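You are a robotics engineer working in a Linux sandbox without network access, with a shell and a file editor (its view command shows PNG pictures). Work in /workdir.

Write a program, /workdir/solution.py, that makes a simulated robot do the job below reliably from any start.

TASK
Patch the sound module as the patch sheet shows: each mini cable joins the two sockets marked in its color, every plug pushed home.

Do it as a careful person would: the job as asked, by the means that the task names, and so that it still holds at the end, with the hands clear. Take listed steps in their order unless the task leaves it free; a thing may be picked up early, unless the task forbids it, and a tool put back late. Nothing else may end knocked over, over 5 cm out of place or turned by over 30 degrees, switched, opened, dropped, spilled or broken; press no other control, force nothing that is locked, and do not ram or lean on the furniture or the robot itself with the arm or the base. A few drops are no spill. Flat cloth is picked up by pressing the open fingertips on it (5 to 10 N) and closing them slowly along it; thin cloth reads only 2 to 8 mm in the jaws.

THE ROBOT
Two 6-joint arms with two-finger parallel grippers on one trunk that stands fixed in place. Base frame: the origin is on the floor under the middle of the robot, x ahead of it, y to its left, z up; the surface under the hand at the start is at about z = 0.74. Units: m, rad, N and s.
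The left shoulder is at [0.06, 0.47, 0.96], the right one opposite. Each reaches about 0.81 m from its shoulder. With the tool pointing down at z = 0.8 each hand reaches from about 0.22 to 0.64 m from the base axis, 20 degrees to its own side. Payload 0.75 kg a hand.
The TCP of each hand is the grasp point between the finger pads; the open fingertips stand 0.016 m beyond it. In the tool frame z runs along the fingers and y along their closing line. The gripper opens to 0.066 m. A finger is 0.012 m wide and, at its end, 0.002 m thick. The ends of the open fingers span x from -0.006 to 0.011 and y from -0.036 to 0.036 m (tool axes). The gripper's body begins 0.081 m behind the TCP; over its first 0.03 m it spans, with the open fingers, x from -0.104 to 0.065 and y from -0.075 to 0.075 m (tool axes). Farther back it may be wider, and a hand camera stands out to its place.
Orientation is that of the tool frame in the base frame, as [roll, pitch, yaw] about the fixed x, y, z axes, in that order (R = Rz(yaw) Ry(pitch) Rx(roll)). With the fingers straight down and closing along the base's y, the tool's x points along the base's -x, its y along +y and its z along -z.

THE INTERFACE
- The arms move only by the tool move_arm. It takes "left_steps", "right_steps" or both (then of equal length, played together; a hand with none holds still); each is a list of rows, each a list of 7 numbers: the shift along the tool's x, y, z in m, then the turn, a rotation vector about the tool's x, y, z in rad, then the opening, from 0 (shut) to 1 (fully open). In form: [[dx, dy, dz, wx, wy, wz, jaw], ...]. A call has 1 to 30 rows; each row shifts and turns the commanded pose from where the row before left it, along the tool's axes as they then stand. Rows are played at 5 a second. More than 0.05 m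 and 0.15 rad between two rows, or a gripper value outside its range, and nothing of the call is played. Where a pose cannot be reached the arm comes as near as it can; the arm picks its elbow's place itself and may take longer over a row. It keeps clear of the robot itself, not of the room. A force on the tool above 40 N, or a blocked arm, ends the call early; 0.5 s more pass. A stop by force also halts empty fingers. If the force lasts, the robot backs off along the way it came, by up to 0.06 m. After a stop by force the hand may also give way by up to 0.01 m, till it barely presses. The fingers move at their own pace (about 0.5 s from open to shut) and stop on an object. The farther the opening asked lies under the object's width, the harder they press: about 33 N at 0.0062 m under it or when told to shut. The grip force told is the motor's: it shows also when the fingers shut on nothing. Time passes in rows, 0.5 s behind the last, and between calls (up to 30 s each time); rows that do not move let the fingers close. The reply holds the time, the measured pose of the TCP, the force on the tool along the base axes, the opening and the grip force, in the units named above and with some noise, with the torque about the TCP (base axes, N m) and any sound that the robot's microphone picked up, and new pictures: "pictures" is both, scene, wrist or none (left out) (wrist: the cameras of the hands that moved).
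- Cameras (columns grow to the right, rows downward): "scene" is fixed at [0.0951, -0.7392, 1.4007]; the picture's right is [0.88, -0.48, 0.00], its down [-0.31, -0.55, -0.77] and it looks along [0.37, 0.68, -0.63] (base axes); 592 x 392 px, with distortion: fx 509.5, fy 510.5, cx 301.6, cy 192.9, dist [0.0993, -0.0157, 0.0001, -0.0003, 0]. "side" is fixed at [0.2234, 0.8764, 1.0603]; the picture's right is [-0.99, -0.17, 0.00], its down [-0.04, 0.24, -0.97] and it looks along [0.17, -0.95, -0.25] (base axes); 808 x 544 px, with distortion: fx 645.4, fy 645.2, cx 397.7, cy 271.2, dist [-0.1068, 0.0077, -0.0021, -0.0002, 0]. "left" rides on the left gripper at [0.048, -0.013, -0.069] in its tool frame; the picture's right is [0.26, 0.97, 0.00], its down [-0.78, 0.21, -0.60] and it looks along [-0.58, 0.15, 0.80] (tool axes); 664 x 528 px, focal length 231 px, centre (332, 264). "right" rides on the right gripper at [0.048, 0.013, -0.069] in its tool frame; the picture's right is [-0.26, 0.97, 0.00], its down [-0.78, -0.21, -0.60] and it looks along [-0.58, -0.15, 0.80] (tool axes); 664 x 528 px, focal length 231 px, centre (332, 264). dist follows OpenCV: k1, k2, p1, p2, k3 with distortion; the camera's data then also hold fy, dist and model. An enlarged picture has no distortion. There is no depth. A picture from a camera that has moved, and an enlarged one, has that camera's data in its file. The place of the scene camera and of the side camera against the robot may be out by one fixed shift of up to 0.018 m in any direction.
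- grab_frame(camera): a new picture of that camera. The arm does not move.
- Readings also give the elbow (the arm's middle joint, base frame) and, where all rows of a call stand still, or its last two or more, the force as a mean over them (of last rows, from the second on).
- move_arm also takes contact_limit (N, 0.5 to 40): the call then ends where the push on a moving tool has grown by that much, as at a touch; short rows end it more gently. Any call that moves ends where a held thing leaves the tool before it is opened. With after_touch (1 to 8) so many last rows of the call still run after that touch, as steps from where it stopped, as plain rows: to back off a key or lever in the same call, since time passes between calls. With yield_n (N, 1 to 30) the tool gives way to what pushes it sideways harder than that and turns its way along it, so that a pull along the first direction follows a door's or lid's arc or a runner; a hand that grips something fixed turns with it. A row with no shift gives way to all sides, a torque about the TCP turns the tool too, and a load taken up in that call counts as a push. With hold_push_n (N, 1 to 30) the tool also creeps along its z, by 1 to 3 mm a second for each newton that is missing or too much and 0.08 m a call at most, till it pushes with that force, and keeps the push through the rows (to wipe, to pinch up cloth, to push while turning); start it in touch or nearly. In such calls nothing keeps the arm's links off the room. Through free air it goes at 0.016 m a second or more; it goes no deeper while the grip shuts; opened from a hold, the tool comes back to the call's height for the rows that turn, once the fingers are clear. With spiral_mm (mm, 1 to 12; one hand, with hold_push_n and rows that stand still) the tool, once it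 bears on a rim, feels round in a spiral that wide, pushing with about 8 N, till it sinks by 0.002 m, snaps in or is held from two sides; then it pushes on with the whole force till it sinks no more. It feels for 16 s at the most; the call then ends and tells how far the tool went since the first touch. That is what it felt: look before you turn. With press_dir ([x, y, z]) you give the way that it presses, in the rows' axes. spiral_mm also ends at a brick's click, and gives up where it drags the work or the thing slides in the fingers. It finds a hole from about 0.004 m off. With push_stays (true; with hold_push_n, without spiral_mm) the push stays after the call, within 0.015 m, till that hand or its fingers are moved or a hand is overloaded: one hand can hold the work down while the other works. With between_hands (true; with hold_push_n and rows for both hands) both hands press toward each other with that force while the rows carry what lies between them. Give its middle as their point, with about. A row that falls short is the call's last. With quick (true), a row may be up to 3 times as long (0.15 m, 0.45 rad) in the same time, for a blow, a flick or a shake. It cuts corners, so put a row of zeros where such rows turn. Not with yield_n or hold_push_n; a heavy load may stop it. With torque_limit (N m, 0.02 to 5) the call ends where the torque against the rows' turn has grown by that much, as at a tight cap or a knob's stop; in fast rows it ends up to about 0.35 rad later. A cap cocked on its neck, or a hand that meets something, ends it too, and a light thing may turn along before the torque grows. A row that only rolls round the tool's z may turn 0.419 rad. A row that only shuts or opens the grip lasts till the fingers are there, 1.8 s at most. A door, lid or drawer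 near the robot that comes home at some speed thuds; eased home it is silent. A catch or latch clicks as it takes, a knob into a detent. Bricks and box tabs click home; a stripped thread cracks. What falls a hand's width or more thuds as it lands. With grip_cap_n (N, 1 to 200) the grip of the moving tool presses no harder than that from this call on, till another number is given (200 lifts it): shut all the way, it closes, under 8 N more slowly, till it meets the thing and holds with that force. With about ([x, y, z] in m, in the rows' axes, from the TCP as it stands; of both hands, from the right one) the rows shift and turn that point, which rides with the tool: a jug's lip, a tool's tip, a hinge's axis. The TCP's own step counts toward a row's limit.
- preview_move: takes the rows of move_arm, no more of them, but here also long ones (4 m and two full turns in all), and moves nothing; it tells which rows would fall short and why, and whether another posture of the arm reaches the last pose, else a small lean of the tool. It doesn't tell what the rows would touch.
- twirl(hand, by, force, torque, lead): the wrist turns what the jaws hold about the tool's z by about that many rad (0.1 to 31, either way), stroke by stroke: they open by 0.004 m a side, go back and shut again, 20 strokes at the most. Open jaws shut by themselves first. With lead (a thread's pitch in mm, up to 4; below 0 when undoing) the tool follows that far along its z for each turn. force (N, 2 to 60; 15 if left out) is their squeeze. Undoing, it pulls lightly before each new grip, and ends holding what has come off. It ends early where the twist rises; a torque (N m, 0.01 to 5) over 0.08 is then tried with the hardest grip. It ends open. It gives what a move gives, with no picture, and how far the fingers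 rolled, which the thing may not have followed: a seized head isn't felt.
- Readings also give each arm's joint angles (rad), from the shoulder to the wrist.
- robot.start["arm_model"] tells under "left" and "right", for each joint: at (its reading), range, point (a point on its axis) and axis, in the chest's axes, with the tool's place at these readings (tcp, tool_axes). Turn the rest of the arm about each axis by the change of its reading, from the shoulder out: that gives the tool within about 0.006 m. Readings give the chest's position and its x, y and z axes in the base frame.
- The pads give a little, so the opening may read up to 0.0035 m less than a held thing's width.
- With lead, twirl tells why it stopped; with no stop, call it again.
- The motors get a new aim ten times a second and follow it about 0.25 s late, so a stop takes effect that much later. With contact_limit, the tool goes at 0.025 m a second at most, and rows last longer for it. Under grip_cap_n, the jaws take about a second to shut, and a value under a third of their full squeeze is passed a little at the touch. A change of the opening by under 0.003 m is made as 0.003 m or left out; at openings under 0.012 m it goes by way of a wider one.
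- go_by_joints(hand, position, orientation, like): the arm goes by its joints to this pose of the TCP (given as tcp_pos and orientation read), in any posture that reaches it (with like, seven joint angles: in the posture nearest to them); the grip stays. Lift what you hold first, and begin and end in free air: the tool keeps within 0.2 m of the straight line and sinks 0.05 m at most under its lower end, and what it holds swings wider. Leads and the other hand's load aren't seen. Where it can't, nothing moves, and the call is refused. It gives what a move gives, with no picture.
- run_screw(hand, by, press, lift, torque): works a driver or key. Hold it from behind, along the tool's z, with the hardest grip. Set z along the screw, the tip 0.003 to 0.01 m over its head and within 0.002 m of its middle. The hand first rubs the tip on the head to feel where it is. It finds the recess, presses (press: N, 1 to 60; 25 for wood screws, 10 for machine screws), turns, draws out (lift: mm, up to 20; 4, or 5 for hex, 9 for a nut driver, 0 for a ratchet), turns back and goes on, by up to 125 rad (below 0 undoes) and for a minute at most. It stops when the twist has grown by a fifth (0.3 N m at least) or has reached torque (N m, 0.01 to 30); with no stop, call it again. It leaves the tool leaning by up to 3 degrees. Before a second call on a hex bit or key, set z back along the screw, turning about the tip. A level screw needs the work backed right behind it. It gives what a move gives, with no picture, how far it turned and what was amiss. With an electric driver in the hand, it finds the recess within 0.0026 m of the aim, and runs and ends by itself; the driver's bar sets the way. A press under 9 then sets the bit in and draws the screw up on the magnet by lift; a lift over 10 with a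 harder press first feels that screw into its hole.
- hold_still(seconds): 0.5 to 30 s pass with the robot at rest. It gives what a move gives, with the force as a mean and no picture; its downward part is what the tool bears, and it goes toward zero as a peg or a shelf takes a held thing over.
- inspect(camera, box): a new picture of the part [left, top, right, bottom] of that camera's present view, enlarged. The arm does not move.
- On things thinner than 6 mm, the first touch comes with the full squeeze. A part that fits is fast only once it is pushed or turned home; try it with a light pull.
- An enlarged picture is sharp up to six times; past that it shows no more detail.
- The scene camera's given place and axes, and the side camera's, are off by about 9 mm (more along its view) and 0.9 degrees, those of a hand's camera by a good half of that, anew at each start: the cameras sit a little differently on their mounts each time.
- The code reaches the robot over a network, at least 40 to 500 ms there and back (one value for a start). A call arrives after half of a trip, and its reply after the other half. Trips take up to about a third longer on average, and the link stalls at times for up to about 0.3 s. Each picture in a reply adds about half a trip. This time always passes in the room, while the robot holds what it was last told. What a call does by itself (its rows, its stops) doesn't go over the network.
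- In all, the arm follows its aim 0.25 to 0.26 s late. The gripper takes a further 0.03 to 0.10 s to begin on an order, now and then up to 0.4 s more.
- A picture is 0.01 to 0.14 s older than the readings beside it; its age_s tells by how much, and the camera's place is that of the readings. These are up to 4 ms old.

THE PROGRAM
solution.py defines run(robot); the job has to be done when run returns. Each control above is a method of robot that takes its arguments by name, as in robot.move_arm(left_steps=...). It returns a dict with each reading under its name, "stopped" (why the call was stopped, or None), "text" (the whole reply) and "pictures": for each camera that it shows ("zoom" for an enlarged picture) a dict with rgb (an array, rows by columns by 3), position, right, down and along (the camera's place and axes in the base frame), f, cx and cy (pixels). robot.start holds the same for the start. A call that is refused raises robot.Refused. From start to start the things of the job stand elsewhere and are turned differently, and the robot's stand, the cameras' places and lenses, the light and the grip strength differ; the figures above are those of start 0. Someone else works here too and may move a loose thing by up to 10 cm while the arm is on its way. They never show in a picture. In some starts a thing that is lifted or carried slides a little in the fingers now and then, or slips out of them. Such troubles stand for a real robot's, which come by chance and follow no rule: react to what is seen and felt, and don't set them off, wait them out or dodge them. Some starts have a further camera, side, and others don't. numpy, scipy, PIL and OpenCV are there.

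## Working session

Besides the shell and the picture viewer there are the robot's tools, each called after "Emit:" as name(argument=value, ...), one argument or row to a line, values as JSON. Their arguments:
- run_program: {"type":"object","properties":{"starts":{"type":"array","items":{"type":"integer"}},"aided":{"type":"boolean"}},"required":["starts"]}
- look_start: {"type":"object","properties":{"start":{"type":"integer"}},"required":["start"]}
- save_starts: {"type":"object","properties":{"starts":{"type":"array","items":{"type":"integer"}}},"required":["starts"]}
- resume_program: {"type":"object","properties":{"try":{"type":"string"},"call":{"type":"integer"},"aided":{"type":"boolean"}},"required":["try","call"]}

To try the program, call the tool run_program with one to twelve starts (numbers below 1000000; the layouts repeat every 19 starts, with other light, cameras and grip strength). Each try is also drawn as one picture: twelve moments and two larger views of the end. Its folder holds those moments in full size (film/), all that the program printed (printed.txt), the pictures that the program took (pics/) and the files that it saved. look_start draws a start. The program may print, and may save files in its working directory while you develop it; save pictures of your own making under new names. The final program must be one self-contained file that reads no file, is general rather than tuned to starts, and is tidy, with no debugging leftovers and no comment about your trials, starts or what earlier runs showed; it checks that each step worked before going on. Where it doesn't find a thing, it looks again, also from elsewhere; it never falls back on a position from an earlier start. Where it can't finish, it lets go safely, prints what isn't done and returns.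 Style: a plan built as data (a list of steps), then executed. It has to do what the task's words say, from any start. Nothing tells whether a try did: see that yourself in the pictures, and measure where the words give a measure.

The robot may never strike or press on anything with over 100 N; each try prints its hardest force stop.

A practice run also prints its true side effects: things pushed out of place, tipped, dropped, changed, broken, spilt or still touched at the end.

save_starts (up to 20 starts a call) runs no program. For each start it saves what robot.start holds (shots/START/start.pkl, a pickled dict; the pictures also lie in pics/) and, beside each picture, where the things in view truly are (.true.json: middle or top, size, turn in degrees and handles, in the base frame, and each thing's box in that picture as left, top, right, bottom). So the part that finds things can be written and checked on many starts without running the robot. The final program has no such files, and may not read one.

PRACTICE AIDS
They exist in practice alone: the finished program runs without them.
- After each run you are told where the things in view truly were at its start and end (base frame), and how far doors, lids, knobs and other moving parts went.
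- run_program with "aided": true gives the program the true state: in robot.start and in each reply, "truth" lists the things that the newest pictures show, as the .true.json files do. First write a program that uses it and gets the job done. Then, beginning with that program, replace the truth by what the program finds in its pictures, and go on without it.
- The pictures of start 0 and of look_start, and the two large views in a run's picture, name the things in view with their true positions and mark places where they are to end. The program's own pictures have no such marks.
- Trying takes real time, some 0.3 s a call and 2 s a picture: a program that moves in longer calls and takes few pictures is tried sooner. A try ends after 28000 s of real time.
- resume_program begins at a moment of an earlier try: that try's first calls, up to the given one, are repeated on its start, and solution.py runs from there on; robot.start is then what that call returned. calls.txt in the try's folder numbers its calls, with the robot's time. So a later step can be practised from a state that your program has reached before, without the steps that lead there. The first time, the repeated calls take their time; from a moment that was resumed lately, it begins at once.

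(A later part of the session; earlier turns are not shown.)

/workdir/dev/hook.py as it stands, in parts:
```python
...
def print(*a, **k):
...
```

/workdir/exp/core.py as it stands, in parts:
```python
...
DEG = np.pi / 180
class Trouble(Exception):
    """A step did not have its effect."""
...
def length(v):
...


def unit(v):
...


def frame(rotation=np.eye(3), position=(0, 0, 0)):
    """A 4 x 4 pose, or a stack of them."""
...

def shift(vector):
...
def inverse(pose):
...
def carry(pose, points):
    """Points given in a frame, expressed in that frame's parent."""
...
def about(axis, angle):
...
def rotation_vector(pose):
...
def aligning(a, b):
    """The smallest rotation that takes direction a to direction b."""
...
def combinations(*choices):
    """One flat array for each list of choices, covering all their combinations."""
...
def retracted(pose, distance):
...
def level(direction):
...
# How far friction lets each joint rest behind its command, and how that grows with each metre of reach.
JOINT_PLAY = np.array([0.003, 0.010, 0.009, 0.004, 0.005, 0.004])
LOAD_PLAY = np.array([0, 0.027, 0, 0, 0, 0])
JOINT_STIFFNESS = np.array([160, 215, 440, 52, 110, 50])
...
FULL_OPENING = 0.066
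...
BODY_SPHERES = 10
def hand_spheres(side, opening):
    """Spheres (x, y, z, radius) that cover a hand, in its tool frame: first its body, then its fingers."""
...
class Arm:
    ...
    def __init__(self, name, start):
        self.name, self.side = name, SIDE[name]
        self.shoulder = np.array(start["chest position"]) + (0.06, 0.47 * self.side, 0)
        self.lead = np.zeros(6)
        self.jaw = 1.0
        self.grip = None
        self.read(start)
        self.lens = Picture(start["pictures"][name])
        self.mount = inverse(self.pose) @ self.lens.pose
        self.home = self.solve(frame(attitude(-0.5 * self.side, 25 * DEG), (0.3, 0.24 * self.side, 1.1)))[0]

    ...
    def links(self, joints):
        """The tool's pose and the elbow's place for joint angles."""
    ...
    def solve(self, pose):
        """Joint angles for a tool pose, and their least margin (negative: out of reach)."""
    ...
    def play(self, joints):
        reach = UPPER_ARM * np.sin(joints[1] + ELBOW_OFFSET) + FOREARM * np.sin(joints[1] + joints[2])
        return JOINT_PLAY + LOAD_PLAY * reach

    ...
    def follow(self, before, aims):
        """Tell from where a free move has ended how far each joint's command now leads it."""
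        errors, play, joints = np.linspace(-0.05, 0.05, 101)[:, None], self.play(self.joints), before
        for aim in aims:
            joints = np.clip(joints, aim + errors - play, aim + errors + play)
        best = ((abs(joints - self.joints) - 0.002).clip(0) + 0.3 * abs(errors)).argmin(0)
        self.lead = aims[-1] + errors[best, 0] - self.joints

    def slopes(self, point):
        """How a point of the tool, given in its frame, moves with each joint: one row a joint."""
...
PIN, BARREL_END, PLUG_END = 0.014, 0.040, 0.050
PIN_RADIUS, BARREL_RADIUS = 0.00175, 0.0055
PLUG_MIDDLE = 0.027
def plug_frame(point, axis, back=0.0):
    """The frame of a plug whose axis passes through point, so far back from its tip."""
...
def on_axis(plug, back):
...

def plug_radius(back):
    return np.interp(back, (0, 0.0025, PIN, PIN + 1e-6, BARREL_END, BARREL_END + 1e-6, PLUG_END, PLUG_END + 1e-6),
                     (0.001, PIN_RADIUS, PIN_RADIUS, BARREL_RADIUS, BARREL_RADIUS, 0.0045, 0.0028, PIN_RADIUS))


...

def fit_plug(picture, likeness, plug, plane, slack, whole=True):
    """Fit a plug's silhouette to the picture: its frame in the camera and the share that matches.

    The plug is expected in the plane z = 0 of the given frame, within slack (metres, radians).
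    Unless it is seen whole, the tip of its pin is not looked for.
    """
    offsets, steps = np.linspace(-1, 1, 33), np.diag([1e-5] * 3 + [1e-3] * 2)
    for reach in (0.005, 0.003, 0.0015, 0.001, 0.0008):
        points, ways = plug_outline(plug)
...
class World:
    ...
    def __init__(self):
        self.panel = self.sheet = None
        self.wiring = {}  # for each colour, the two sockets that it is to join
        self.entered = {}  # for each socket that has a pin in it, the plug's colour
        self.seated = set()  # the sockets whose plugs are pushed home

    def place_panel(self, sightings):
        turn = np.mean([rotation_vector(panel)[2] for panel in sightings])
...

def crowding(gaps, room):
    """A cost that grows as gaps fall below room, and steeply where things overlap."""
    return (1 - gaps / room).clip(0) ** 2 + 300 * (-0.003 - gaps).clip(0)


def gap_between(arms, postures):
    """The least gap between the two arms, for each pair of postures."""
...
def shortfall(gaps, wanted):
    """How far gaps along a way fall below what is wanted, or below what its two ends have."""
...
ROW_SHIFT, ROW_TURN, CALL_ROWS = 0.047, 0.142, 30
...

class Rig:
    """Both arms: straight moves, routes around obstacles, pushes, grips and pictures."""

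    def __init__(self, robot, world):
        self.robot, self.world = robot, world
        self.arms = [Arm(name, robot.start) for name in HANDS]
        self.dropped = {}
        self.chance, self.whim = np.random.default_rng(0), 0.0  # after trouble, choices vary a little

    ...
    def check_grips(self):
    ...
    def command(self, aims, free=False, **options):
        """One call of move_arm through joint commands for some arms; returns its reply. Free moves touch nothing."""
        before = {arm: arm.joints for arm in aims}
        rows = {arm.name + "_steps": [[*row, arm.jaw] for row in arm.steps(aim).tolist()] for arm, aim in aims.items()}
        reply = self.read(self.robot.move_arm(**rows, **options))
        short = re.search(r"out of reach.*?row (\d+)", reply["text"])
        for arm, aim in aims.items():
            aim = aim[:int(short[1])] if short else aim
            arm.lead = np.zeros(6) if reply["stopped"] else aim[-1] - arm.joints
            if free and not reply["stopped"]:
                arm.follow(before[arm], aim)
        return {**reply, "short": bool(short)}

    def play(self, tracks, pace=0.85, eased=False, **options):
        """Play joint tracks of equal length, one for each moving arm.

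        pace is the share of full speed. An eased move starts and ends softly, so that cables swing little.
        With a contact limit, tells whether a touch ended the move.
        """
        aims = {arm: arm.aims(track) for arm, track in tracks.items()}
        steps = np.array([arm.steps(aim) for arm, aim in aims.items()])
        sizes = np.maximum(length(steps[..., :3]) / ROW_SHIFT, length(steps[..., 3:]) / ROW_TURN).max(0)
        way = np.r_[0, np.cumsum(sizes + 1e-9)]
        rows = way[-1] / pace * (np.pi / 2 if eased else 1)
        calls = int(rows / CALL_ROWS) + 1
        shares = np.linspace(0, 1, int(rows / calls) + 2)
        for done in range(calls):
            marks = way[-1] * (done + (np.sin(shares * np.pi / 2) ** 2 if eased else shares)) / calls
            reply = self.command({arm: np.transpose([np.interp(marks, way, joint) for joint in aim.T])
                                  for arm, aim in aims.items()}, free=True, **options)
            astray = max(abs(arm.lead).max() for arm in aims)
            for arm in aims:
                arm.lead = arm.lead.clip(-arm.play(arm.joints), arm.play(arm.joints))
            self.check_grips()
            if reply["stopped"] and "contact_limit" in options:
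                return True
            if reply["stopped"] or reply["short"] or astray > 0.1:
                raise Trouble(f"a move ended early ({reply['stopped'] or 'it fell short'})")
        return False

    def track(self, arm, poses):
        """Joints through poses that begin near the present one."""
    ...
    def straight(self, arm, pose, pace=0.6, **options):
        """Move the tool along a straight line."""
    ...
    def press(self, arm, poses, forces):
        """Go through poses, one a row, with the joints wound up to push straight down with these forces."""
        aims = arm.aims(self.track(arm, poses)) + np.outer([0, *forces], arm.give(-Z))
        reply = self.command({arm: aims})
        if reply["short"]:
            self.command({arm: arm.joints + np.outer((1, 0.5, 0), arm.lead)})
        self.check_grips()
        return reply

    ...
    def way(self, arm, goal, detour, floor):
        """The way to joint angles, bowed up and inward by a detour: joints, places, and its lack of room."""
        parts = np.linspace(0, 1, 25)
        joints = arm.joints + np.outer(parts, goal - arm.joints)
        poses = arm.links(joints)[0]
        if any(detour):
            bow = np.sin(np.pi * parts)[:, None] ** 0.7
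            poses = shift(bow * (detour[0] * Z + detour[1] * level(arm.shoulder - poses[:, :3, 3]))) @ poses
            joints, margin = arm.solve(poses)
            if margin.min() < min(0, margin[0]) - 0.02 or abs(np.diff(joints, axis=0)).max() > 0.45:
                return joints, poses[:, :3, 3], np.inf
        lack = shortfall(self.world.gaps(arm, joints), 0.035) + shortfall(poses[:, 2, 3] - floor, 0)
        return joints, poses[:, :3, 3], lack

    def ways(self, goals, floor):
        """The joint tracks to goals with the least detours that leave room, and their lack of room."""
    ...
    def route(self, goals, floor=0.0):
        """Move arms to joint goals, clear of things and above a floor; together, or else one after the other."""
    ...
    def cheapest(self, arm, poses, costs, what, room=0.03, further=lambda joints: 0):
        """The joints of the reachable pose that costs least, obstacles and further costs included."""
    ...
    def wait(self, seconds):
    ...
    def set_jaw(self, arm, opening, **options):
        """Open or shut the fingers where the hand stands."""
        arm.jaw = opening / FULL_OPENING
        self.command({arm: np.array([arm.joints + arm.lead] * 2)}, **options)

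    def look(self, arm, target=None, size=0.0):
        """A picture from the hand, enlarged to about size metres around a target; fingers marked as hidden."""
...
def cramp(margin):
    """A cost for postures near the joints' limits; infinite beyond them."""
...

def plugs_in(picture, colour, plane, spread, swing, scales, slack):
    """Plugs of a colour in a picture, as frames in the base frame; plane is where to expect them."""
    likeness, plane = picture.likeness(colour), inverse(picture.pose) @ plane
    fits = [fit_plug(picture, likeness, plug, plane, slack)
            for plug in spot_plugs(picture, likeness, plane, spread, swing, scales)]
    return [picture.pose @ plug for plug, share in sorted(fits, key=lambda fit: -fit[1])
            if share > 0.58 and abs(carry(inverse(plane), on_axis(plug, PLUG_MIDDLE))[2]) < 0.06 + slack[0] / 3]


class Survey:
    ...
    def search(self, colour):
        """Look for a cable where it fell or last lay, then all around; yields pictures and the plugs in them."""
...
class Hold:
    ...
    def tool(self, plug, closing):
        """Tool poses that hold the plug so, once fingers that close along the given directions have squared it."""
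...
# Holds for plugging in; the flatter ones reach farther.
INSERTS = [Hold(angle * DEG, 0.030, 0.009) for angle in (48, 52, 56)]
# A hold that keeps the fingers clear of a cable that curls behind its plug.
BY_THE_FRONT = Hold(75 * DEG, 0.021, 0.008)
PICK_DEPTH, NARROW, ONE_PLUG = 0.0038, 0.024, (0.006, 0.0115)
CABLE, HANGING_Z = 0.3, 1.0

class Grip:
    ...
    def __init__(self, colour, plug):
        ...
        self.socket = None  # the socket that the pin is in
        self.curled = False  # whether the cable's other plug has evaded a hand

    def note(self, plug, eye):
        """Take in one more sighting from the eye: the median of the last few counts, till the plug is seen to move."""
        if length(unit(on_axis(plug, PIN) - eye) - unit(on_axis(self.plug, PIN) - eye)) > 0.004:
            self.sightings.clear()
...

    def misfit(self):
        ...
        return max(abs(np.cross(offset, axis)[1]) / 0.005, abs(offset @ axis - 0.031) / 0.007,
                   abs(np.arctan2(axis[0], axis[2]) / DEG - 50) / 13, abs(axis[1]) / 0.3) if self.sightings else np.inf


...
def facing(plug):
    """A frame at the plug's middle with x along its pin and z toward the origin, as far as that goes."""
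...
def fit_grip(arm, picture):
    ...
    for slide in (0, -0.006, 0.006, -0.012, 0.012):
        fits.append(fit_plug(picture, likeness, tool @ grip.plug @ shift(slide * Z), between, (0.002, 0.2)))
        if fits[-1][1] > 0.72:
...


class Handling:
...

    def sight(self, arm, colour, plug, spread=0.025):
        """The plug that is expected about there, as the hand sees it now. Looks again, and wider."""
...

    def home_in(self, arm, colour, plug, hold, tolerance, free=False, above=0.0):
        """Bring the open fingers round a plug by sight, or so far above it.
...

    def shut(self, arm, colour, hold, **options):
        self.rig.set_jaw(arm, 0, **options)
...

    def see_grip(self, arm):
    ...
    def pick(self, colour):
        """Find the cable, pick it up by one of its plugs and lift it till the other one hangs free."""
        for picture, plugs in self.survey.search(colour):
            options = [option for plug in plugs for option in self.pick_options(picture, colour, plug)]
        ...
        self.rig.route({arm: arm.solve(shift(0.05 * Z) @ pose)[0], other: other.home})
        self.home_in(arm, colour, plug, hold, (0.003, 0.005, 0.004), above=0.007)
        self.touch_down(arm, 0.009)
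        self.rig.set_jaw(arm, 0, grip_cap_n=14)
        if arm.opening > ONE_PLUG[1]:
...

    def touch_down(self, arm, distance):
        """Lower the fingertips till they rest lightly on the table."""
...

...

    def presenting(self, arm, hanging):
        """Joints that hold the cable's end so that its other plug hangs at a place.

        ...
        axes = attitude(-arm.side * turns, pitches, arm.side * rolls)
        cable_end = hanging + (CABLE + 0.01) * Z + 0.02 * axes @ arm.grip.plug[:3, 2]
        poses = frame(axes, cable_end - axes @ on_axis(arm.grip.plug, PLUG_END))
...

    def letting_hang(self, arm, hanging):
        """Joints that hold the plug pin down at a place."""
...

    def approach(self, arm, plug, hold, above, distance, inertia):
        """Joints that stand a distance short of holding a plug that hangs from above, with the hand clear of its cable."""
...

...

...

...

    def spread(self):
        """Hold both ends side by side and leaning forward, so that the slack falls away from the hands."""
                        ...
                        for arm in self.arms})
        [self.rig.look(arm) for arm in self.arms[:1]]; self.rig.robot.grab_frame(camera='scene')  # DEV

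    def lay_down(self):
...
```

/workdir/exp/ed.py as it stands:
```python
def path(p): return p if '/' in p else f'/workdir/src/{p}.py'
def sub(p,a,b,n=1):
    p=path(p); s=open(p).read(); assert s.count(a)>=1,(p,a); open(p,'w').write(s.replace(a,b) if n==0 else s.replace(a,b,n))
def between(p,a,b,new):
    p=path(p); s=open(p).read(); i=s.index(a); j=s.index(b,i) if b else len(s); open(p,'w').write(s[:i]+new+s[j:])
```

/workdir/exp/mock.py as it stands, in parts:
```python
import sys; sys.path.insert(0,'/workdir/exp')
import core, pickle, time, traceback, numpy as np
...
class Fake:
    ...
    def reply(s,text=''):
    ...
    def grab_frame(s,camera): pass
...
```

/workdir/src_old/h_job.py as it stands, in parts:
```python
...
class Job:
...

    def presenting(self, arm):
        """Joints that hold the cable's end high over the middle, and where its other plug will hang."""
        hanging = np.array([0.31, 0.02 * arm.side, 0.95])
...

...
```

```bash
cd /workdir && cat > exp/e1.py <<'E'
import sys; sys.path.insert(0,'/workdir/exp')
from ed import *
# ---- arm
sub('b_arm','JOINT_PLAY = np.array([0.003, 0.010, 0.009, 0.004, 0.005, 0.004])\nLOAD_PLAY = np.array([0, 0.027, 0, 0, 0, 0])',
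 'JOINT_PLAY = np.array([0.0025, 0.0085, 0.0075, 0.003, 0.004, 0.003])\nLOAD_PLAY = np.array([0, 0.023, 0, 0, 0, 0])')
sub('b_arm','        self.lead = np.zeros(6)\n','        self.lead, self.looseness = np.zeros(6), np.ones(6)\n')
sub('b_arm','return JOINT_PLAY + LOAD_PLAY * reach','return (JOINT_PLAY + LOAD_PLAY * reach) * self.looseness')
sub('b_arm','''        errors, play, joints = np.linspace(-0.05, 0.05, 101)[:, None], self.play(self.joints), before
''','''        errors, play, joints = np.linspace(-0.05, 0.05, 101)[:, None], self.play(self.joints), before
        moved, leads = self.joints - before, (aims[0] - before, aims[-1] - self.joints)
        if 0.004 < abs(moved[1]) < 0.3 and leads[0][1] * np.sign(moved[1]) < -0.8 * play[1] and leads[1][1] * moved[1] > 0:
            # The shoulder has turned back, which shows how much play it has.
            ratio = abs(leads[1] - leads[0])[1] / (2 * play[1])
            self.looseness[1] = np.clip(self.looseness[1] * np.clip(ratio, 0.7, 1.3) ** 0.3, 0.7, 1.2)
''')
# ---- plug helpers
sub('e_plug','def plug_radius(back):','''def near_rim(plug, eye):
    """The point of the barrel's front rim that is nearest to the eye."""
    middle = on_axis(plug, PIN)
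    return middle + BARREL_RADIUS * np.cross(plug[:3, 2], unit(np.cross(eye - middle, plug[:3, 2])))


def plug_radius(back):''')
sub('h_survey','def plugs_in(picture, colour, plane, spread, swing, scales, slack):','def plugs_in(picture, colour, plane, spread, swing, scales, slack, whole=False):')
sub('h_survey','fit_plug(picture, likeness, plug, plane, slack)','fit_plug(picture, likeness, plug, plane, slack, whole)')
sub('h_survey','< 0.06 + slack[0] / 3]','< 0.055 + slack[0]]')
sub('e_plug','slack, whole=True):','slack, whole):')
# ---- rig
sub('g_rig','''        before = {arm: arm.joints for arm in aims}
''','''        before = {arm: arm.joints for arm in aims}
        parts = int(row_sizes(aims).max() / 1.04) + 1
        aims = {arm: resampled(aim, np.arange(len(aim)), np.arange(parts * (len(aim) - 1) + 1) / parts) for arm, aim in aims.items()}
''')
between('g_rig','        steps = np.array([arm.steps(aim)','        rows = way[-1]','''        way = np.r_[0, np.cumsum(row_sizes(aims) + 1e-9)]
''')
between('g_rig','            reply = self.command({arm: np.transpose','            astray =','''            reply = self.command({arm: resampled(aim, way, marks) for arm, aim in aims.items()}, free=True, **options)
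''')
sub('g_rig','class Rig:','''def row_sizes(aims):
    """For each step of the arms' joint commands, its size as a share of what one row may have."""
    steps = np.array([arm.steps(aim) for arm, aim in aims.items()])
    return np.maximum(length(steps[..., :3]) / ROW_SHIFT, length(steps[..., 3:]) / ROW_TURN).max(0)


def resampled(track, way, marks):
    return np.transpose([np.interp(marks, way, joint) for joint in track.T])


class Rig:''')
sub('g_rig','''        lack = shortfall(self.world.gaps(arm, joints), 0.035) + shortfall(poses[:, 2, 3] - floor, 0)
''','''        lack = shortfall(self.world.gaps(arm, joints), 0.035) + shortfall(poses[:, 2, 3] - floor, 0)
        if self.world.hanging and not arm.grip:
            lack += 0.3 * shortfall(self.world.gaps(arm, joints, boxes=[self.world.hanging]), 0.035)
''')
sub('g_rig','''        """Open or shut the fingers where the hand stands."""
        arm.jaw = opening / FULL_OPENING
        self.command({arm: np.array([arm.joints + arm.lead] * 2)}, **options)''','''        """Open or shut the fingers where the hand stands, with the joints relaxed."""
        arm.jaw = opening / FULL_OPENING
        self.command({arm: np.array([arm.joints + arm.lead, arm.joints])}, **options)''')
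sub('g_rig','''        if reply["short"]:
            self.command({arm: arm.joints + np.outer((1, 0.5, 0), arm.lead)})
''','''        if reply["short"]:
            self.set_jaw(arm, arm.jaw * FULL_OPENING)
''')
sub('f_world','''        self.seated = set()  # the sockets whose plugs are pushed home
''','''        self.seated = set()  # the sockets whose plugs are pushed home
        self.hanging = None  # a box round the cable that hangs from a hand, while the other one is after it
''')
sub('f_world','def crowding(gaps, room):','''def box_along(a, b, radius):
    return frame(aligning(Z, unit(b - a)), (a + b) / 2), (radius, radius, length(b - a) / 2)


def crowding(gaps, room):''')
# ---- holds
sub('i_hold','for angle in (48, 52, 56)]','for angle in (48, 51.5, 55)]')
sub('i_hold','''        self.curled = False  # whether the cable's other plug has evaded a hand
''','''        self.evaded = []  # for each try that the cable's other plug has evaded, the way that the hand leant
''')
sub('i_hold','unit(on_axis(plug, PIN) - eye) - unit(on_axis(self.plug, PIN) - eye)','unit(near_rim(plug, eye) - eye) - unit(near_rim(self.plug, eye) - eye)')
sub('i_hold','abs(np.arctan2(axis[0], axis[2]) / DEG - 50) / 13','abs(np.arctan2(axis[0], axis[2]) / DEG - 48) / 11')
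sub('i_hold','between, (0.002, 0.2)))','between, (0.002, 0.2), True))')
between('i_hold','    def sight(self','    def shut(','''    def glimpse(self, arm, colour, plug, spread, hanging):
        """The plugs that one picture shows around the expected one, the nearest first."""
        middle = on_axis(plug, PLUG_MIDDLE)
        picture = self.rig.look(arm, middle, 2 * spread + 0.06)
        plane, eye = picture.pose @ facing(inverse(picture.pose) @ plug), picture.pose[:3, 3]
        swing, scales = (72 * DEG, (0.5, 0.64, 0.8, 1, 1.25, 1.55)) if spread > 0.04 else (36 * DEG, (0.85, 1, 1.18))
        seen = plugs_in(picture, colour, plane, spread, swing, scales, (spread, 0.3) if hanging else (spread / 3, 0.06), hanging)
        seen = [plug for plug in seen if length(np.cross(unit(on_axis(plug, PLUG_MIDDLE) - eye), middle - eye)) < 1.3 * spread]
        return sorted(seen, key=lambda plug: length(on_axis(plug, PLUG_MIDDLE) - middle))

    def sight(self, arm, colour, plug, spreads, hanging=True):
        """The plug that is expected about there, as the hand sees it now; what a wide look finds is looked at closely."""
        for spread in spreads:
            for seen in self.glimpse(arm, colour, plug, spread, hanging)[:2]:
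                closer = self.glimpse(arm, colour, seen, CLOSE, hanging) if spread > 0.05 and hanging else [seen]
                if closer:
                    return closer[0]
            print('   not seen', spread)  # DEV
            self.rig.wait(1)
        raise Trouble(f"the {colour} plug is not where it was expected")

''')
sub('i_hold','CABLE, HANGING_Z = 0.3, 1.0','CABLE, HANGING_Z, CLOSE = 0.3, 1.0, 0.025')
sub('i_hold','''        self.home_in(arm, colour, plug, hold, (0.003, 0.005, 0.004), above=0.007)
        self.touch_down(arm, 0.009)
''','''        self.touch_down(arm, self.come_over(arm, colour, plug, hold) + 0.002)
''')
sub('i_hold','    def touch_down(self','''    def come_over(self, arm, colour, plug, hold):
        """By sight, bring the open fingers a little above a lying plug; tells how far they have to sink then."""
        first = plug
        for tries in range(7):
            if abs(plug[2, 2]) < 0.25:
                plug = plug_frame(on_axis(plug, PLUG_MIDDLE), level(plug[:3, 2]), PLUG_MIDDLE)
            plug = self.sight(arm, colour, plug, (CLOSE, 0.045, 0.07), hanging=False)
            if length(level(plug[:3, 2]) - level(first[:3, 2])) > 20 * DEG:
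                raise Trouble(f"the {colour} plug has been moved")
            way = on_axis(plug, hold.back) + 0.009 * Z - carry(arm.pose, hold.point)
            misses = way @ level(plug[:3, 2]) / 0.004, way @ arm.pose[:3, 1] / 0.005, way[2] / 0.005
            print('   over', (np.array(misses) * (4, 5, 5)).round(1), plug[:3, 3].round(4), plug[:3, 2].round(2), arm.force)  # DEV
            if length(np.array(misses)) < max(1, 0.3 * tries + 0.1):
                return 0.009 - way[2]
            if length(way[:2]) > 0.01:
                way[2] += 0.016
            self.rig.straight(arm, shift(way) @ arm.pose, pace=0.45)
        raise Trouble(f"the {arm.name} hand does not get over the {colour} plug")

    def touch_down(self''')
between('i_hold','    def approach(self','    def spread(self','''    def approach(self, arm, plug, hold, distance, inertia):
        """Joints that stand a distance short of holding a hanging plug, with the hand clear of its cable."""
        other = self.rig.other(arm)
        turns, leans = combinations(np.arange(-70, 71, 10) * DEG, np.arange(-35, 36, 7) * DEG)
        sideways = unit(np.cross(-plug[:3, 2], about(Z, turns) @ level(plug[:3, 3] - arm.shoulder)))
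        poses = hold.tool(plug, np.cos(leans)[:, None] * sideways + np.outer(np.sin(leans), plug[:3, 2]))
        body = hand_spheres(arm.side, FULL_OPENING)[:BODY_SPHERES]
        centres = body[:, :3] @ np.swapaxes(poses[:, :3, :3], 1, 2) + poses[:, None, :3, 3]
        rear = on_axis(plug, 0.065)
        cable = np.vstack([np.linspace(rear, end, 20) for end in (self.middle() + CABLE * Z, rear + 0.2 * Z, on_axis(plug, 0.14))])
        gaps = (length(centres[:, :, None] - cable) - body[:, 3:]).min((1, 2))
        costs = (7 * (1 - gaps / 0.065).clip(0) ** 2 + 3 * leans ** 2 + 0.5 * turns ** 2 + 2 * cramp(arm.solve(poses)[1] / 1.3)
                 + sum(3 * (1 - length(poses[:, :3, 0] - way) / 0.7).clip(0) for way in other.grip.evaded[-2:]))

        def further(joints):
            near = arm.solve(retracted(arm.links(joints)[0], -distance))[0]
            gaps = gap_between((arm, other), (np.array([joints, near]), other.joints)).min(0)
            return inertia * abs(joints - arm.joints).max(1) + 5 * crowding(gaps, 0.05)

        j = self.rig.cheapest(arm, retracted(poses, distance), costs, "the hanging plug", further=further); k = abs(arm.solve(retracted(poses, distance))[0] - j).sum(1).argmin(); print('   approach', round(turns[k] / DEG), round(leans[k] / DEG), round(gaps[k], 3), j.round(2), plug[:3, 3].round(3), plug[:3, 2].round(2)); return j  # DEV
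        return self.rig.cheapest(arm, retracted(poses, distance), costs, "the hanging plug", further=further)

    def come_round(self, arm, colour, plug, hold):
        """By sight, bring the open fingers round a hanging plug."""
        first, dodges = plug, 0
        for tries in range(8):
            before, plug = plug, self.sight(arm, colour, plug, (CLOSE, 0.045, 0.08))
            dodges += tries > 1 and length(on_axis(plug, hold.back) - on_axis(before, hold.back)) > 0.011
            if dodges > 1 or length(plug[:3, 2] - first[:3, 2]) > 30 * DEG:
                raise Trouble(f"the {arm.name} hand pushes the {colour} plug away")
            offset = carry(inverse(arm.pose), on_axis(plug, hold.back)) - hold.point
            pose = hold.tool(plug, arm.pose[:3, 1])
            turn = length(rotation_vector(inverse(arm.pose) @ pose)) if tries < 4 else 0
            misses = offset @ about(Y, hold.angle) / (0.003, 0.007, 0.0035)
            print('   home', (offset @ about(Y, hold.angle) * 1e3).round(1), round(turn / DEG, 1), plug[:3, 2].round(2), arm.force)  # DEV
            if max(length(misses), turn / (4 * DEG)) < max(1, 0.3 * tries + 0.1):
                return
            if turn < 2.5 * DEG:
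                pose = arm.pose @ shift(offset)
            if length(offset) > 0.04 or abs(offset[1]) > arm.opening / 2 - 0.012:
                pose = retracted(pose, 0.022)
            self.rig.straight(arm, pose, pace=0.45)
        raise Trouble(f"the {arm.name} hand does not get round the {colour} plug")

    def let_hang(self, taker, holder):
        """Bring the taker's end down and let it hang. A cable keeps its bends, so it is first drawn nearly straight."""
        self.rig.route({holder: self.presenting(holder), taker: self.letting_hang(taker, self.middle() + 0.04 * Z)})
        top, bottom = carry(holder.pose, on_axis(holder.grip.plug, PLUG_END + 0.01)), carry(taker.pose, on_axis(taker.grip.plug, PLUG_END))
        self.rig.straight(taker, shift(top - (CABLE - 0.008) * Z - bottom) @ taker.pose, contact_limit=14)
        print('   stretched', (top - bottom).round(3), round(taker.opening, 4), taker.force, holder.force)  # DEV
        taker.grip, holder.grip.evaded = None, []
        self.rig.set_jaw(taker, FULL_OPENING)
        self.rig.straight(taker, retracted(taker.pose, 0.08))
        return self.sight(taker, holder.grip.colour, plug_frame(top - (CABLE - 0.01) * Z, -Z, PLUG_END), (0.06, 0.12))

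    def find_hanging(self, taker, holder, hold):
        """Hold the cable up in the middle and find its free plug; a curled cable hangs less far down."""
        taker.jaw = 1.0
        for rise, distance in ((0, 0.14), (0.09, 0.17), (0, 0.22)):
            plug = plug_frame(self.middle() + rise * Z, -Z, PLUG_MIDDLE)
            goals = {} if rise or distance > 0.2 else {holder: self.presenting(holder)}
            self.rig.route({**goals, taker: self.approach(taker, plug, hold, distance, 0 if goals else 0.4)}, floor=HANGING_Z + 0.22)
            self.rig.wait(1.5)
            with contextlib.suppress(Trouble):
                return self.sight(taker, holder.grip.colour, plug, (0.08, 0.14))
            self.rig.check_grips()
        raise Trouble("the cable's free plug was not seen")

    def take_hanging(self, taker, hold):
        """Let the cable hang from the other hand, and take its free end."""
        holder = self.rig.other(taker)
        grip, top = holder.grip, self.middle() + CABLE * Z
        if len(grip.evaded) % 3 == 2 and not taker.grip:
            hold = BY_THE_FRONT
        self.world.hanging = box_along(self.middle(), top, 0.02)
        plug = self.let_hang(taker, holder) if taker.grip else self.find_hanging(taker, holder, hold)
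        self.world.hanging = box_along(plug[:3, 3], top, 0.015)
        self.rig.route({taker: self.approach(taker, plug, hold, 0.08, 0.4)})
        grip.evaded.append(taker.pose[:3, 0])
        self.come_round(taker, grip.colour, plug, hold)
        self.shut(taker, grip.colour, hold)
        grip.evaded, self.world.hanging = [], None
        self.rig.straight(taker, shift(0.045 * Z) @ retracted(taker.pose, 0.02))
        self.see_grip(taker)

''')
sub('i_hold','''    def presenting(self, arm, hanging):
        """Joints that hold the cable's end so that its other plug hangs at a place.''','''    def presenting(self, arm):
        """Joints that hold the cable's end so that its other plug hangs in the middle.''')
sub('i_hold','cable_end = hanging + (CABLE + 0.01) * Z + 0.02 * axes','cable_end = self.middle() + (0, 0.02 * arm.side, CABLE + 0.01) + 0.02 * axes')
sub('i_hold','self.letting_hang(taker, self.middle() + 0.04 * Z)','self.letting_hang(taker, self.middle() + (0, 0.02 * holder.side, 0.04))')
sub('i_hold','''        [self.rig.look(arm) for arm in self.arms[:1]]; self.rig.robot.grab_frame(camera='scene')  # DEV
''','')
sub('i_hold','''        for picture, plugs in self.survey.search(colour):''','''        self.world.hanging = None
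        for picture, plugs in self.survey.search(colour):''')
E
python3 exp/e1.py && grep -n "floor" src/*.py
```

```text
src/g_rig.py:129:    def way(self, arm, goal, detour, floor):
src/g_rig.py:140:        lack = shortfall(self.world.gaps(arm, joints), 0.035) + shortfall(poses[:, 2, 3] - floor, 0)
src/g_rig.py:145:    def ways(self, goals, floor):
src/g_rig.py:147:        way = functools.cache(lambda arm, detour: self.way(arm, goals.get(arm, arm.joints), detour, floor))
src/g_rig.py:161:    def route(self, goals, floor=0.0):
src/g_rig.py:162:        """Move arms to joint goals, clear of things and above a floor; together, or else one after the other."""
src/g_rig.py:163:        tracks, lack = self.ways(goals, floor)
src/g_rig.py:168:                early, early_lack = self.ways({first: goals[first]}, floor)
src/g_rig.py:171:                    tracks, lack = self.ways(goals, floor)
src/i_hold.py:321:            self.rig.route({**goals, taker: self.approach(taker, plug, hold, distance, 0 if goals else 0.4)}, floor=HANGING_Z + 0.22)
```

```bash
cd /workdir && ls && wc -l src/*.py && cat src/j_socket.py
```

```text
build.py
dev
exp
pics
runs
shots
solution.py
src
src_023
src_024
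src_025
src_026
src_028
src_old
start0
v
   96 src/a_geometry.py
  124 src/b_arm.py
   82 src/c_picture.py
  194 src/d_board.py
  164 src/e_plug.py
   68 src/f_world.py
  214 src/g_rig.py
  120 src/h_survey.py
  361 src/i_hold.py
  275 src/j_socket.py
   90 src/k_job.py
    7 src/l_run.py
 1795 total


# ---------------------------------------------------------------- plugging in

End = collections.namedtuple("End", "arm socket hold cost")
HOVER, FREE_DEPTH, INSIDE = 0.009, 0.007, 0.0036
OVERLOOK = shift((-0.055, 0, 0.08))
# Where to land the pin, try after try: (ahead, aside) from the hole. A picture tells its distance least well.
LANDINGS = np.array([(-2.5, 0), (-2, 0), (-4.5, 0), (0, 0), (-2.5, 2), (-2.5, -2), (-2.5, 0)]) / 1000
# A light zigzag forward over the panel, row by row: the tip's advance, the hand's roll, the depth that is asked.
ZIGZAG = np.transpose([np.interp(np.arange(13), (0, 8, 12), (0, 0.0042, 0.0042)),
                       np.interp(np.arange(13), (0, 8, 12), (0.12, 0.12, 0.05)) * np.sin(np.arange(13) * np.pi / 2),
                       np.interp(np.arange(13), (0, 8, 12), (0.004, 0.006, 0.008))])


def stations(seats):
    """Where a hand passes that plugs in: at its seat, over it, and on its way back."""
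    return np.array([seats, OVERLOOK @ seats, retracted(seats, 0.03), retracted(seats, 0.08)])


class Patching:
    """Puts a cable's two pins into their sockets and pushes them home.

    Neither is pushed home before both are in, so that a cable can always be lifted off and gripped anew.
    """

    def __init__(self, rig, handling):
        self.rig, self.handling, self.world, self.arms = rig, handling, rig.world, rig.arms
        self.order = ()
        self.panel_seen = {}  # for each arm, the panel's pose as its camera last saw it

    def seats(self, arm, socket, held, standing=None):
        """Tool poses that have a held plug home in a socket, and their costs; other plugs are standing in some sockets."""
        headings = np.arange(-110, 111, 5) * DEG
        poses = upright(held, self.world.socket(socket), PIN, headings)
        joints, margins = arm.solve(stations(poses))
        margins[1:] += 0.06
        standing = set(self.world.entered if standing is None else standing) - {socket}
        gaps = self.world.gaps(arm, joints, 0.02, self.world.boxes(standing)).min(0)
        # A push is commanded well below the seat, and the robot refuses commands near its own body.
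        gaps = np.c_[gaps, self.world.gaps(arm, arm.solve(shift(-0.06 * Z) @ poses)[0], 0.02, BODY)]
        return poses, (2 * crowding(gaps, 0.025).sum(1) + 3 * cramp(margins.min(0) / 1.6)
                       + 0.5 * (headings - joints[0, :, 0]) ** 2 + 0.3 * headings ** 2)

    def share_out(self, sockets, standing=None):
        """A cable's ends, each with its best hold and that hold's cost: the left socket goes to the left hand."""
        return [min((End(arm, socket, hold, self.seats(arm, socket, hold.plug(), standing)[1].min()) for hold in INSERTS),
                    key=lambda end: end.cost + 6 * end.hold.angle)
                for arm, socket in zip(self.arms, sorted(sockets, key=lambda socket: socket[::-1]))]

    def choose_order(self):
        """Sort the cables from left to right and from the back, unless another order leaves the hands much more room."""
        wiring = self.world.wiring
        plain = sorted(wiring, key=lambda colour: max((column, -row) for row, column in wiring[colour]))

        @functools.cache
        def cost(colour, earlier):
            ends = self.share_out(wiring[colour], [socket for other in earlier for socket in wiring[other]])
            return sum(end.cost ** 2 for end in ends) + 4 * (colour != plain[len(earlier)])

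        self.order = min(itertools.permutations(plain),
                         key=lambda order: sum(cost(colour, frozenset(order[:k])) for k, colour in enumerate(order)))
        print('   order', self.order)  # DEV

    def ready(self, end):
        """Whether a hand holds its plug so that it can put it into its socket; less will do once the other plug is home."""
        grip = end.arm.grip
        if not grip:
            return False
        allowed = 2 if self.world.seated.intersection(self.world.wiring[grip.colour]) else 1
        return grip.misfit() < allowed and self.seats(end.arm, end.socket, grip.plug)[1].min() < 9 * allowed

    def take_ends(self, ends):
        """Pass the held cable between the hands till both are ready."""
        for _ in range(5):
            unready = [end for end in ends if not self.ready(end)]
            if not unready:
                return
            end = min(unready, key=lambda end: (bool(end.arm.grip), end.arm.pose[2, 3]))
            self.handling.take_hanging(end.arm, end.hold)
        raise Trouble("the plugs sit badly in the hands")

    def hover(self, ends):
        """Bring the hands over their sockets, so that both have room to go down; a hand whose pin is in stays."""
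        if all(arm.grip for arm in self.arms) and max(arm.pose[2, 3] for arm in self.arms) > HANGING_Z + 0.15:
            self.handling.spread()
        options = []
        for end in ends:
            arm = end.arm
            if arm.grip and arm.grip.socket:
                options.append((arm.pose[None], np.zeros(1)))
                continue
            arm.jaw = 0 if arm.grip else NARROW / FULL_OPENING
            poses, costs = self.seats(arm, end.socket, arm.grip.plug if self.ready(end) else end.hold.plug())
            best = np.argsort(costs + self.rig.whim * self.rig.chance.normal(size=len(costs)))[:14]
            options.append((poses[best], costs[best]))
        left, right = (arm.solve(stations(poses))[0] for arm, (poses, _) in zip(self.arms, options))
        gaps = gap_between(self.arms, (left[[0, 0, 1, 3], :, None], right[[0, 1, 1, 0], None])).min(0)
        costs = options[0][1][:, None] + options[1][1] + 6 * crowding(gaps, 0.035)
        if costs.min() == np.inf:
            raise Trouble("the hands cannot reach the sockets")
        print('   hover', costs.min().round(2), gaps.flat[costs.argmin()].round(3))  # DEV
        goals = {arm: arm.solve(OVERLOOK @ poses[best])[0]
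                 for arm, (poses, _), best in zip(self.arms, options, np.unravel_index(costs.argmin(), costs.shape))
                 if not (arm.grip and arm.grip.socket)}
        self.rig.route(goals)
        for end in ends:
            if end.arm in goals:
                self.see_panel(end.arm, end.socket)

    def see_panel(self, arm, socket):
        """Find the panel afresh in a wide picture, if need be from farther back; notices when the module has been moved."""
        marks = [(PANEL.dot(seated) + 0.014 * Z, self.world.entered[seated]) for seated in self.world.seated]
        for spread in (0.05, 0.15):
            picture = self.rig.look(arm, self.world.socket(socket) + 0.02 * Z, 0.3 + spread)
            guesses = frame(about(X, np.array([0, 4, -4]) * DEG)) @ inverse(picture.pose) @ self.world.panel
            sightings = (PANEL.find(picture, guess, spread, marks) for guess in guesses)
            seen = next((seen for seen in sightings if seen is not None), None)
            if seen is not None:
                self.panel_seen[arm] = picture.pose @ seen
                print('   panel', ((self.panel_seen[arm] - self.world.panel)[:3, 3] * 1e3).round(1), PANEL.last[1], round(PANEL.last[2], 2))  # DEV
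                if length(carry(self.panel_seen[arm], PANEL.dot(socket)) - self.world.socket(socket)) < 0.04:
                    return
                self.world.place_panel([levelled(picture.pose, seen)])
                raise Trouble("the module has moved")
            print('   panel not seen')  # DEV
            self.rig.withdraw(arm, 0.05)
        raise Trouble("the panel was not seen")

    def pin(self, arm, socket):
        """The held plug's frame relative to its socket, as the panel was last seen."""
        return inverse(self.panel_seen[arm] @ shift(PANEL.dot(socket))) @ arm.pose @ arm.grip.plug

    def see_pin(self, arm, socket):
        """The same from a new picture of the plug and the panel."""
        target = (carry(self.panel_seen[arm], PANEL.dot(socket)) + carry(arm.pose, arm.grip.plug[:3, 3])) / 2
        for size, spread in ((0.14, 0.015), (0.3, 0.02)):
            picture = self.rig.look(arm, target, size)
            seen = PANEL.find(picture, inverse(picture.pose) @ self.panel_seen[arm], spread)
            if seen is not None:
                self.panel_seen[arm] = picture.pose @ seen
                if not fit_grip(arm, picture):
                    self.handling.see_grip(arm)
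                p = self.pin(arm, socket); print('   pin', (p[:3, 3] * 1e3).round(1), np.degrees(p[:2, 2]).round(1), PANEL.last[1], round(PANEL.last[2], 2), arm.force, len(arm.grip.sightings))  # DEV
                return self.pin(arm, socket)
        raise Trouble("the panel was lost from sight")

    def shifted(self, arm, ways):
        """The tool's pose, shifted along the panel's axes."""
        return shift(np.asarray(ways) @ self.world.panel[:3, :3].T) @ arm.pose

    def line_up(self, arm, socket):
        """By sight, bring the pin's tip a little over the socket with the plug square to the panel."""
        pin = self.pin(arm, socket)
        for height in (0.03, HOVER, HOVER, HOVER):
            tip = carry(arm.pose, arm.grip.plug[:3, 3])
            turn = aligning(arm.pose[:3, :3] @ arm.grip.plug[:3, 2], -self.panel_seen[arm][:3, 2])
            pose = shift(tip) @ frame(turn) @ shift(-tip) @ arm.pose
            way = height * Z - pin[:3, 3]
            self.rig.straight(arm, shift(self.world.panel[:3, :3] @ way) @ pose, pace=0.4)
            self.panel_seen[arm] = shift((self.world.panel - self.panel_seen[arm])[:3, :3] @ way) @ self.panel_seen[arm]
            pin = self.see_pin(arm, socket)
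            if arm.grip.misfit() > 2:
                raise Trouble(f"the {arm.grip.colour} plug has shifted in the {arm.name} hand")
            if length(pin[:3, 3] - HOVER * Z) < 0.005 and length(pin[:2, 2]) < 4 * DEG:
                return

    def steering(self, arm):
        """Joint turns that move the pin's tip.

        First for a metre along each of the panel's axes, by the shoulder and the wrist; then for a metre down by
        the shoulder alone, and how far that takes the tip aside. The other joints rest, and so add no play.
        """
        tip, rear = ((arm.slopes(point) @ self.world.panel[:3, :3]).T for point in on_axis(arm.grip.plug, np.array([0, 0.003])))
        down = SHOULDER / -tip[2, 1]
        return np.linalg.pinv(np.vstack([tip * (SHOULDER + WRIST), (rear - tip) * WRIST]))[:, :3], down, tip @ down + Z

    def feel(self, arm, socket, landing):
        """Aim the tip with the wrist, land it short of the hole, and rub it across till it drops in."""
        ahead = level(arm.pose[:3, 2] @ self.world.panel[:3, :3])
        spot = landing @ (ahead, np.cross(Z, ahead))
        for left in range(4, -1, -1):
            way = spot - self.pin(arm, socket)[:3, 3]
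            steer, down, drift = self.steering(arm)
            turns = steer @ way
            height = turns[1] / down[1]
            miss, low = length((way + drift * way[2])[:2]), min(-way[2], height) < 0.004
            print('      aim', ((way + drift * way[2])[:2] * 1e3).round(1), round(height * 1e3, 1), (turns * 1e3).round(1))  # DEV
            if not left or (miss < 0.002 and not low):
                break
            turns = down * (min(-way[2], height) - HOVER) if low else turns * WRIST
            self.rig.nudge(arm, np.outer((0.4, 0.8, 1), turns))
            self.see_pin(arm, socket)
        rub = ZIGZAG @ (steer @ ahead, np.eye(6)[5], down)
        q = arm.joints  # DEV
        self.rig.nudge(arm, np.vstack([turns * WRIST + np.outer((0.3, 0.8), height * down), turns + rub]), free=False)
        print('      feel', ((arm.joints - q) * 1e3).round(1), ((turns + rub[-1]) * 1e3).round(1), (arm.lead * 1e3).round(1))  # DEV
        pin = self.see_pin(arm, socket)
        if -0.0055 < pin[2, 3] < -0.002 and length(pin[:2, 3]) < 0.003:
            # In the mouth: wiggle it deeper.
            self.rig.nudge(arm, np.outer((0.4, 0.8, 1, 1, 1), steer @ (0, 0, -0.009 - pin[2, 3]))
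                           + np.outer((0.06, 0, -0.06, 0, 0), np.eye(6)[5]), free=False)
            print('      wiggle')  # DEV
            pin = self.see_pin(arm, socket)
        return pin

    def enter(self, end):
        """Get the pin into its socket."""
        arm, socket = end.arm, end.socket
        self.line_up(arm, socket)
        for landing in LANDINGS:
            print('    try', landing * 1e3)  # DEV
            pin = self.feel(arm, socket, landing)
            if pin[2, 3] < -INSIDE and length(pin[:2, 3]) < 0.0045:
                self.world.entered[socket], arm.grip.socket = arm.grip.colour, socket
                return
            if length(pin[:2, 2]) > 7 * DEG or length(pin[:2, 3]) > 0.009:
                self.line_up(arm, socket)
        raise Trouble(f"the {arm.grip.colour} plug did not find its socket")

    def take_standing(self, end):
        """Grip a plug that stands in its socket, unless the hand holds it already."""
        arm, socket = end.arm, end.socket
        if arm.grip:
            return
        seated, colour = socket in self.world.seated, self.world.entered[socket]
        plug = self.panel_seen[arm] @ plug_frame(PANEL.dot(socket), -Z, PIN if seated else FREE_DEPTH)
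        if not seated:
            del self.world.entered[socket]
        self.handling.home_in(arm, colour, plug, end.hold, (0.0022, 0.003, 0.0022))
        self.handling.shut(arm, colour, end.hold)
        self.world.entered[socket], arm.grip.socket = colour, socket

    def push_home(self, end):
        """Push the entered plug till it snaps in, and let go of it; one that jams rights itself then."""
        arm, socket = end.arm, end.socket
        self.take_standing(end)
        colour = arm.grip.colour
        for force in (30, 37, 0):
            pin = self.see_pin(arm, socket)
            if pin[2, 3] > 0.001 - INSIDE or length(pin[:2, 3]) > 0.007:
                arm.grip.socket = None
                del self.world.entered[socket]
                raise Trouble(f"the {colour} plug has left its socket")
            home = pin[2, 3] < -PIN
            if force and not home:
                way = np.r_[-0.7 * on_axis(pin, 0.03)[:2].clip(-0.004, 0.004), -PIN - pin[2, 3]]
                poses = self.shifted(arm, np.outer((0.4, 0.8, 1, 1, 1, 1, 1), way))
                home = "snap" in self.rig.press(arm, poses, force * np.array([0.25, 0.6, 1, 1, 1, 0.5, 0]))["text"]
                print('   push', force, home, (way * 1e3).round(1), arm.force); home and self.see_pin(arm, socket)  # DEV
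            if home:
                self.world.seated.add(socket)
                break
        arm.grip = None
        self.rig.set_jaw(arm, NARROW)
        self.rig.withdraw(arm, 0.08)
        if not home:
            raise Trouble(f"the {colour} plug did not go home")

    def draw_out(self, end):
        """Take a plug straight out of its socket again; lets go of one that stays."""
        arm, socket = end.arm, end.socket
        self.take_standing(end)
        for force in (6, 12, 20):
            if socket in self.world.seated:
                poses = shift(np.outer((0.4, 0.8, 1, 1), PIN * Z)) @ arm.pose
                if "pop" in self.rig.press(arm, poses, -force * np.array([0.3, 0.7, 1, 0]))["text"]:
                    self.world.seated.remove(socket)
        if socket in self.world.seated:
            arm.grip = None
            raise Trouble(f"the {self.world.entered[socket]} plug does not come out")
        arm.grip.socket = None
        del self.world.entered[socket]
        self.rig.straight(arm, shift(0.05 * Z) @ arm.pose, pace=0.35)
        self.handling.see_grip(arm)
```

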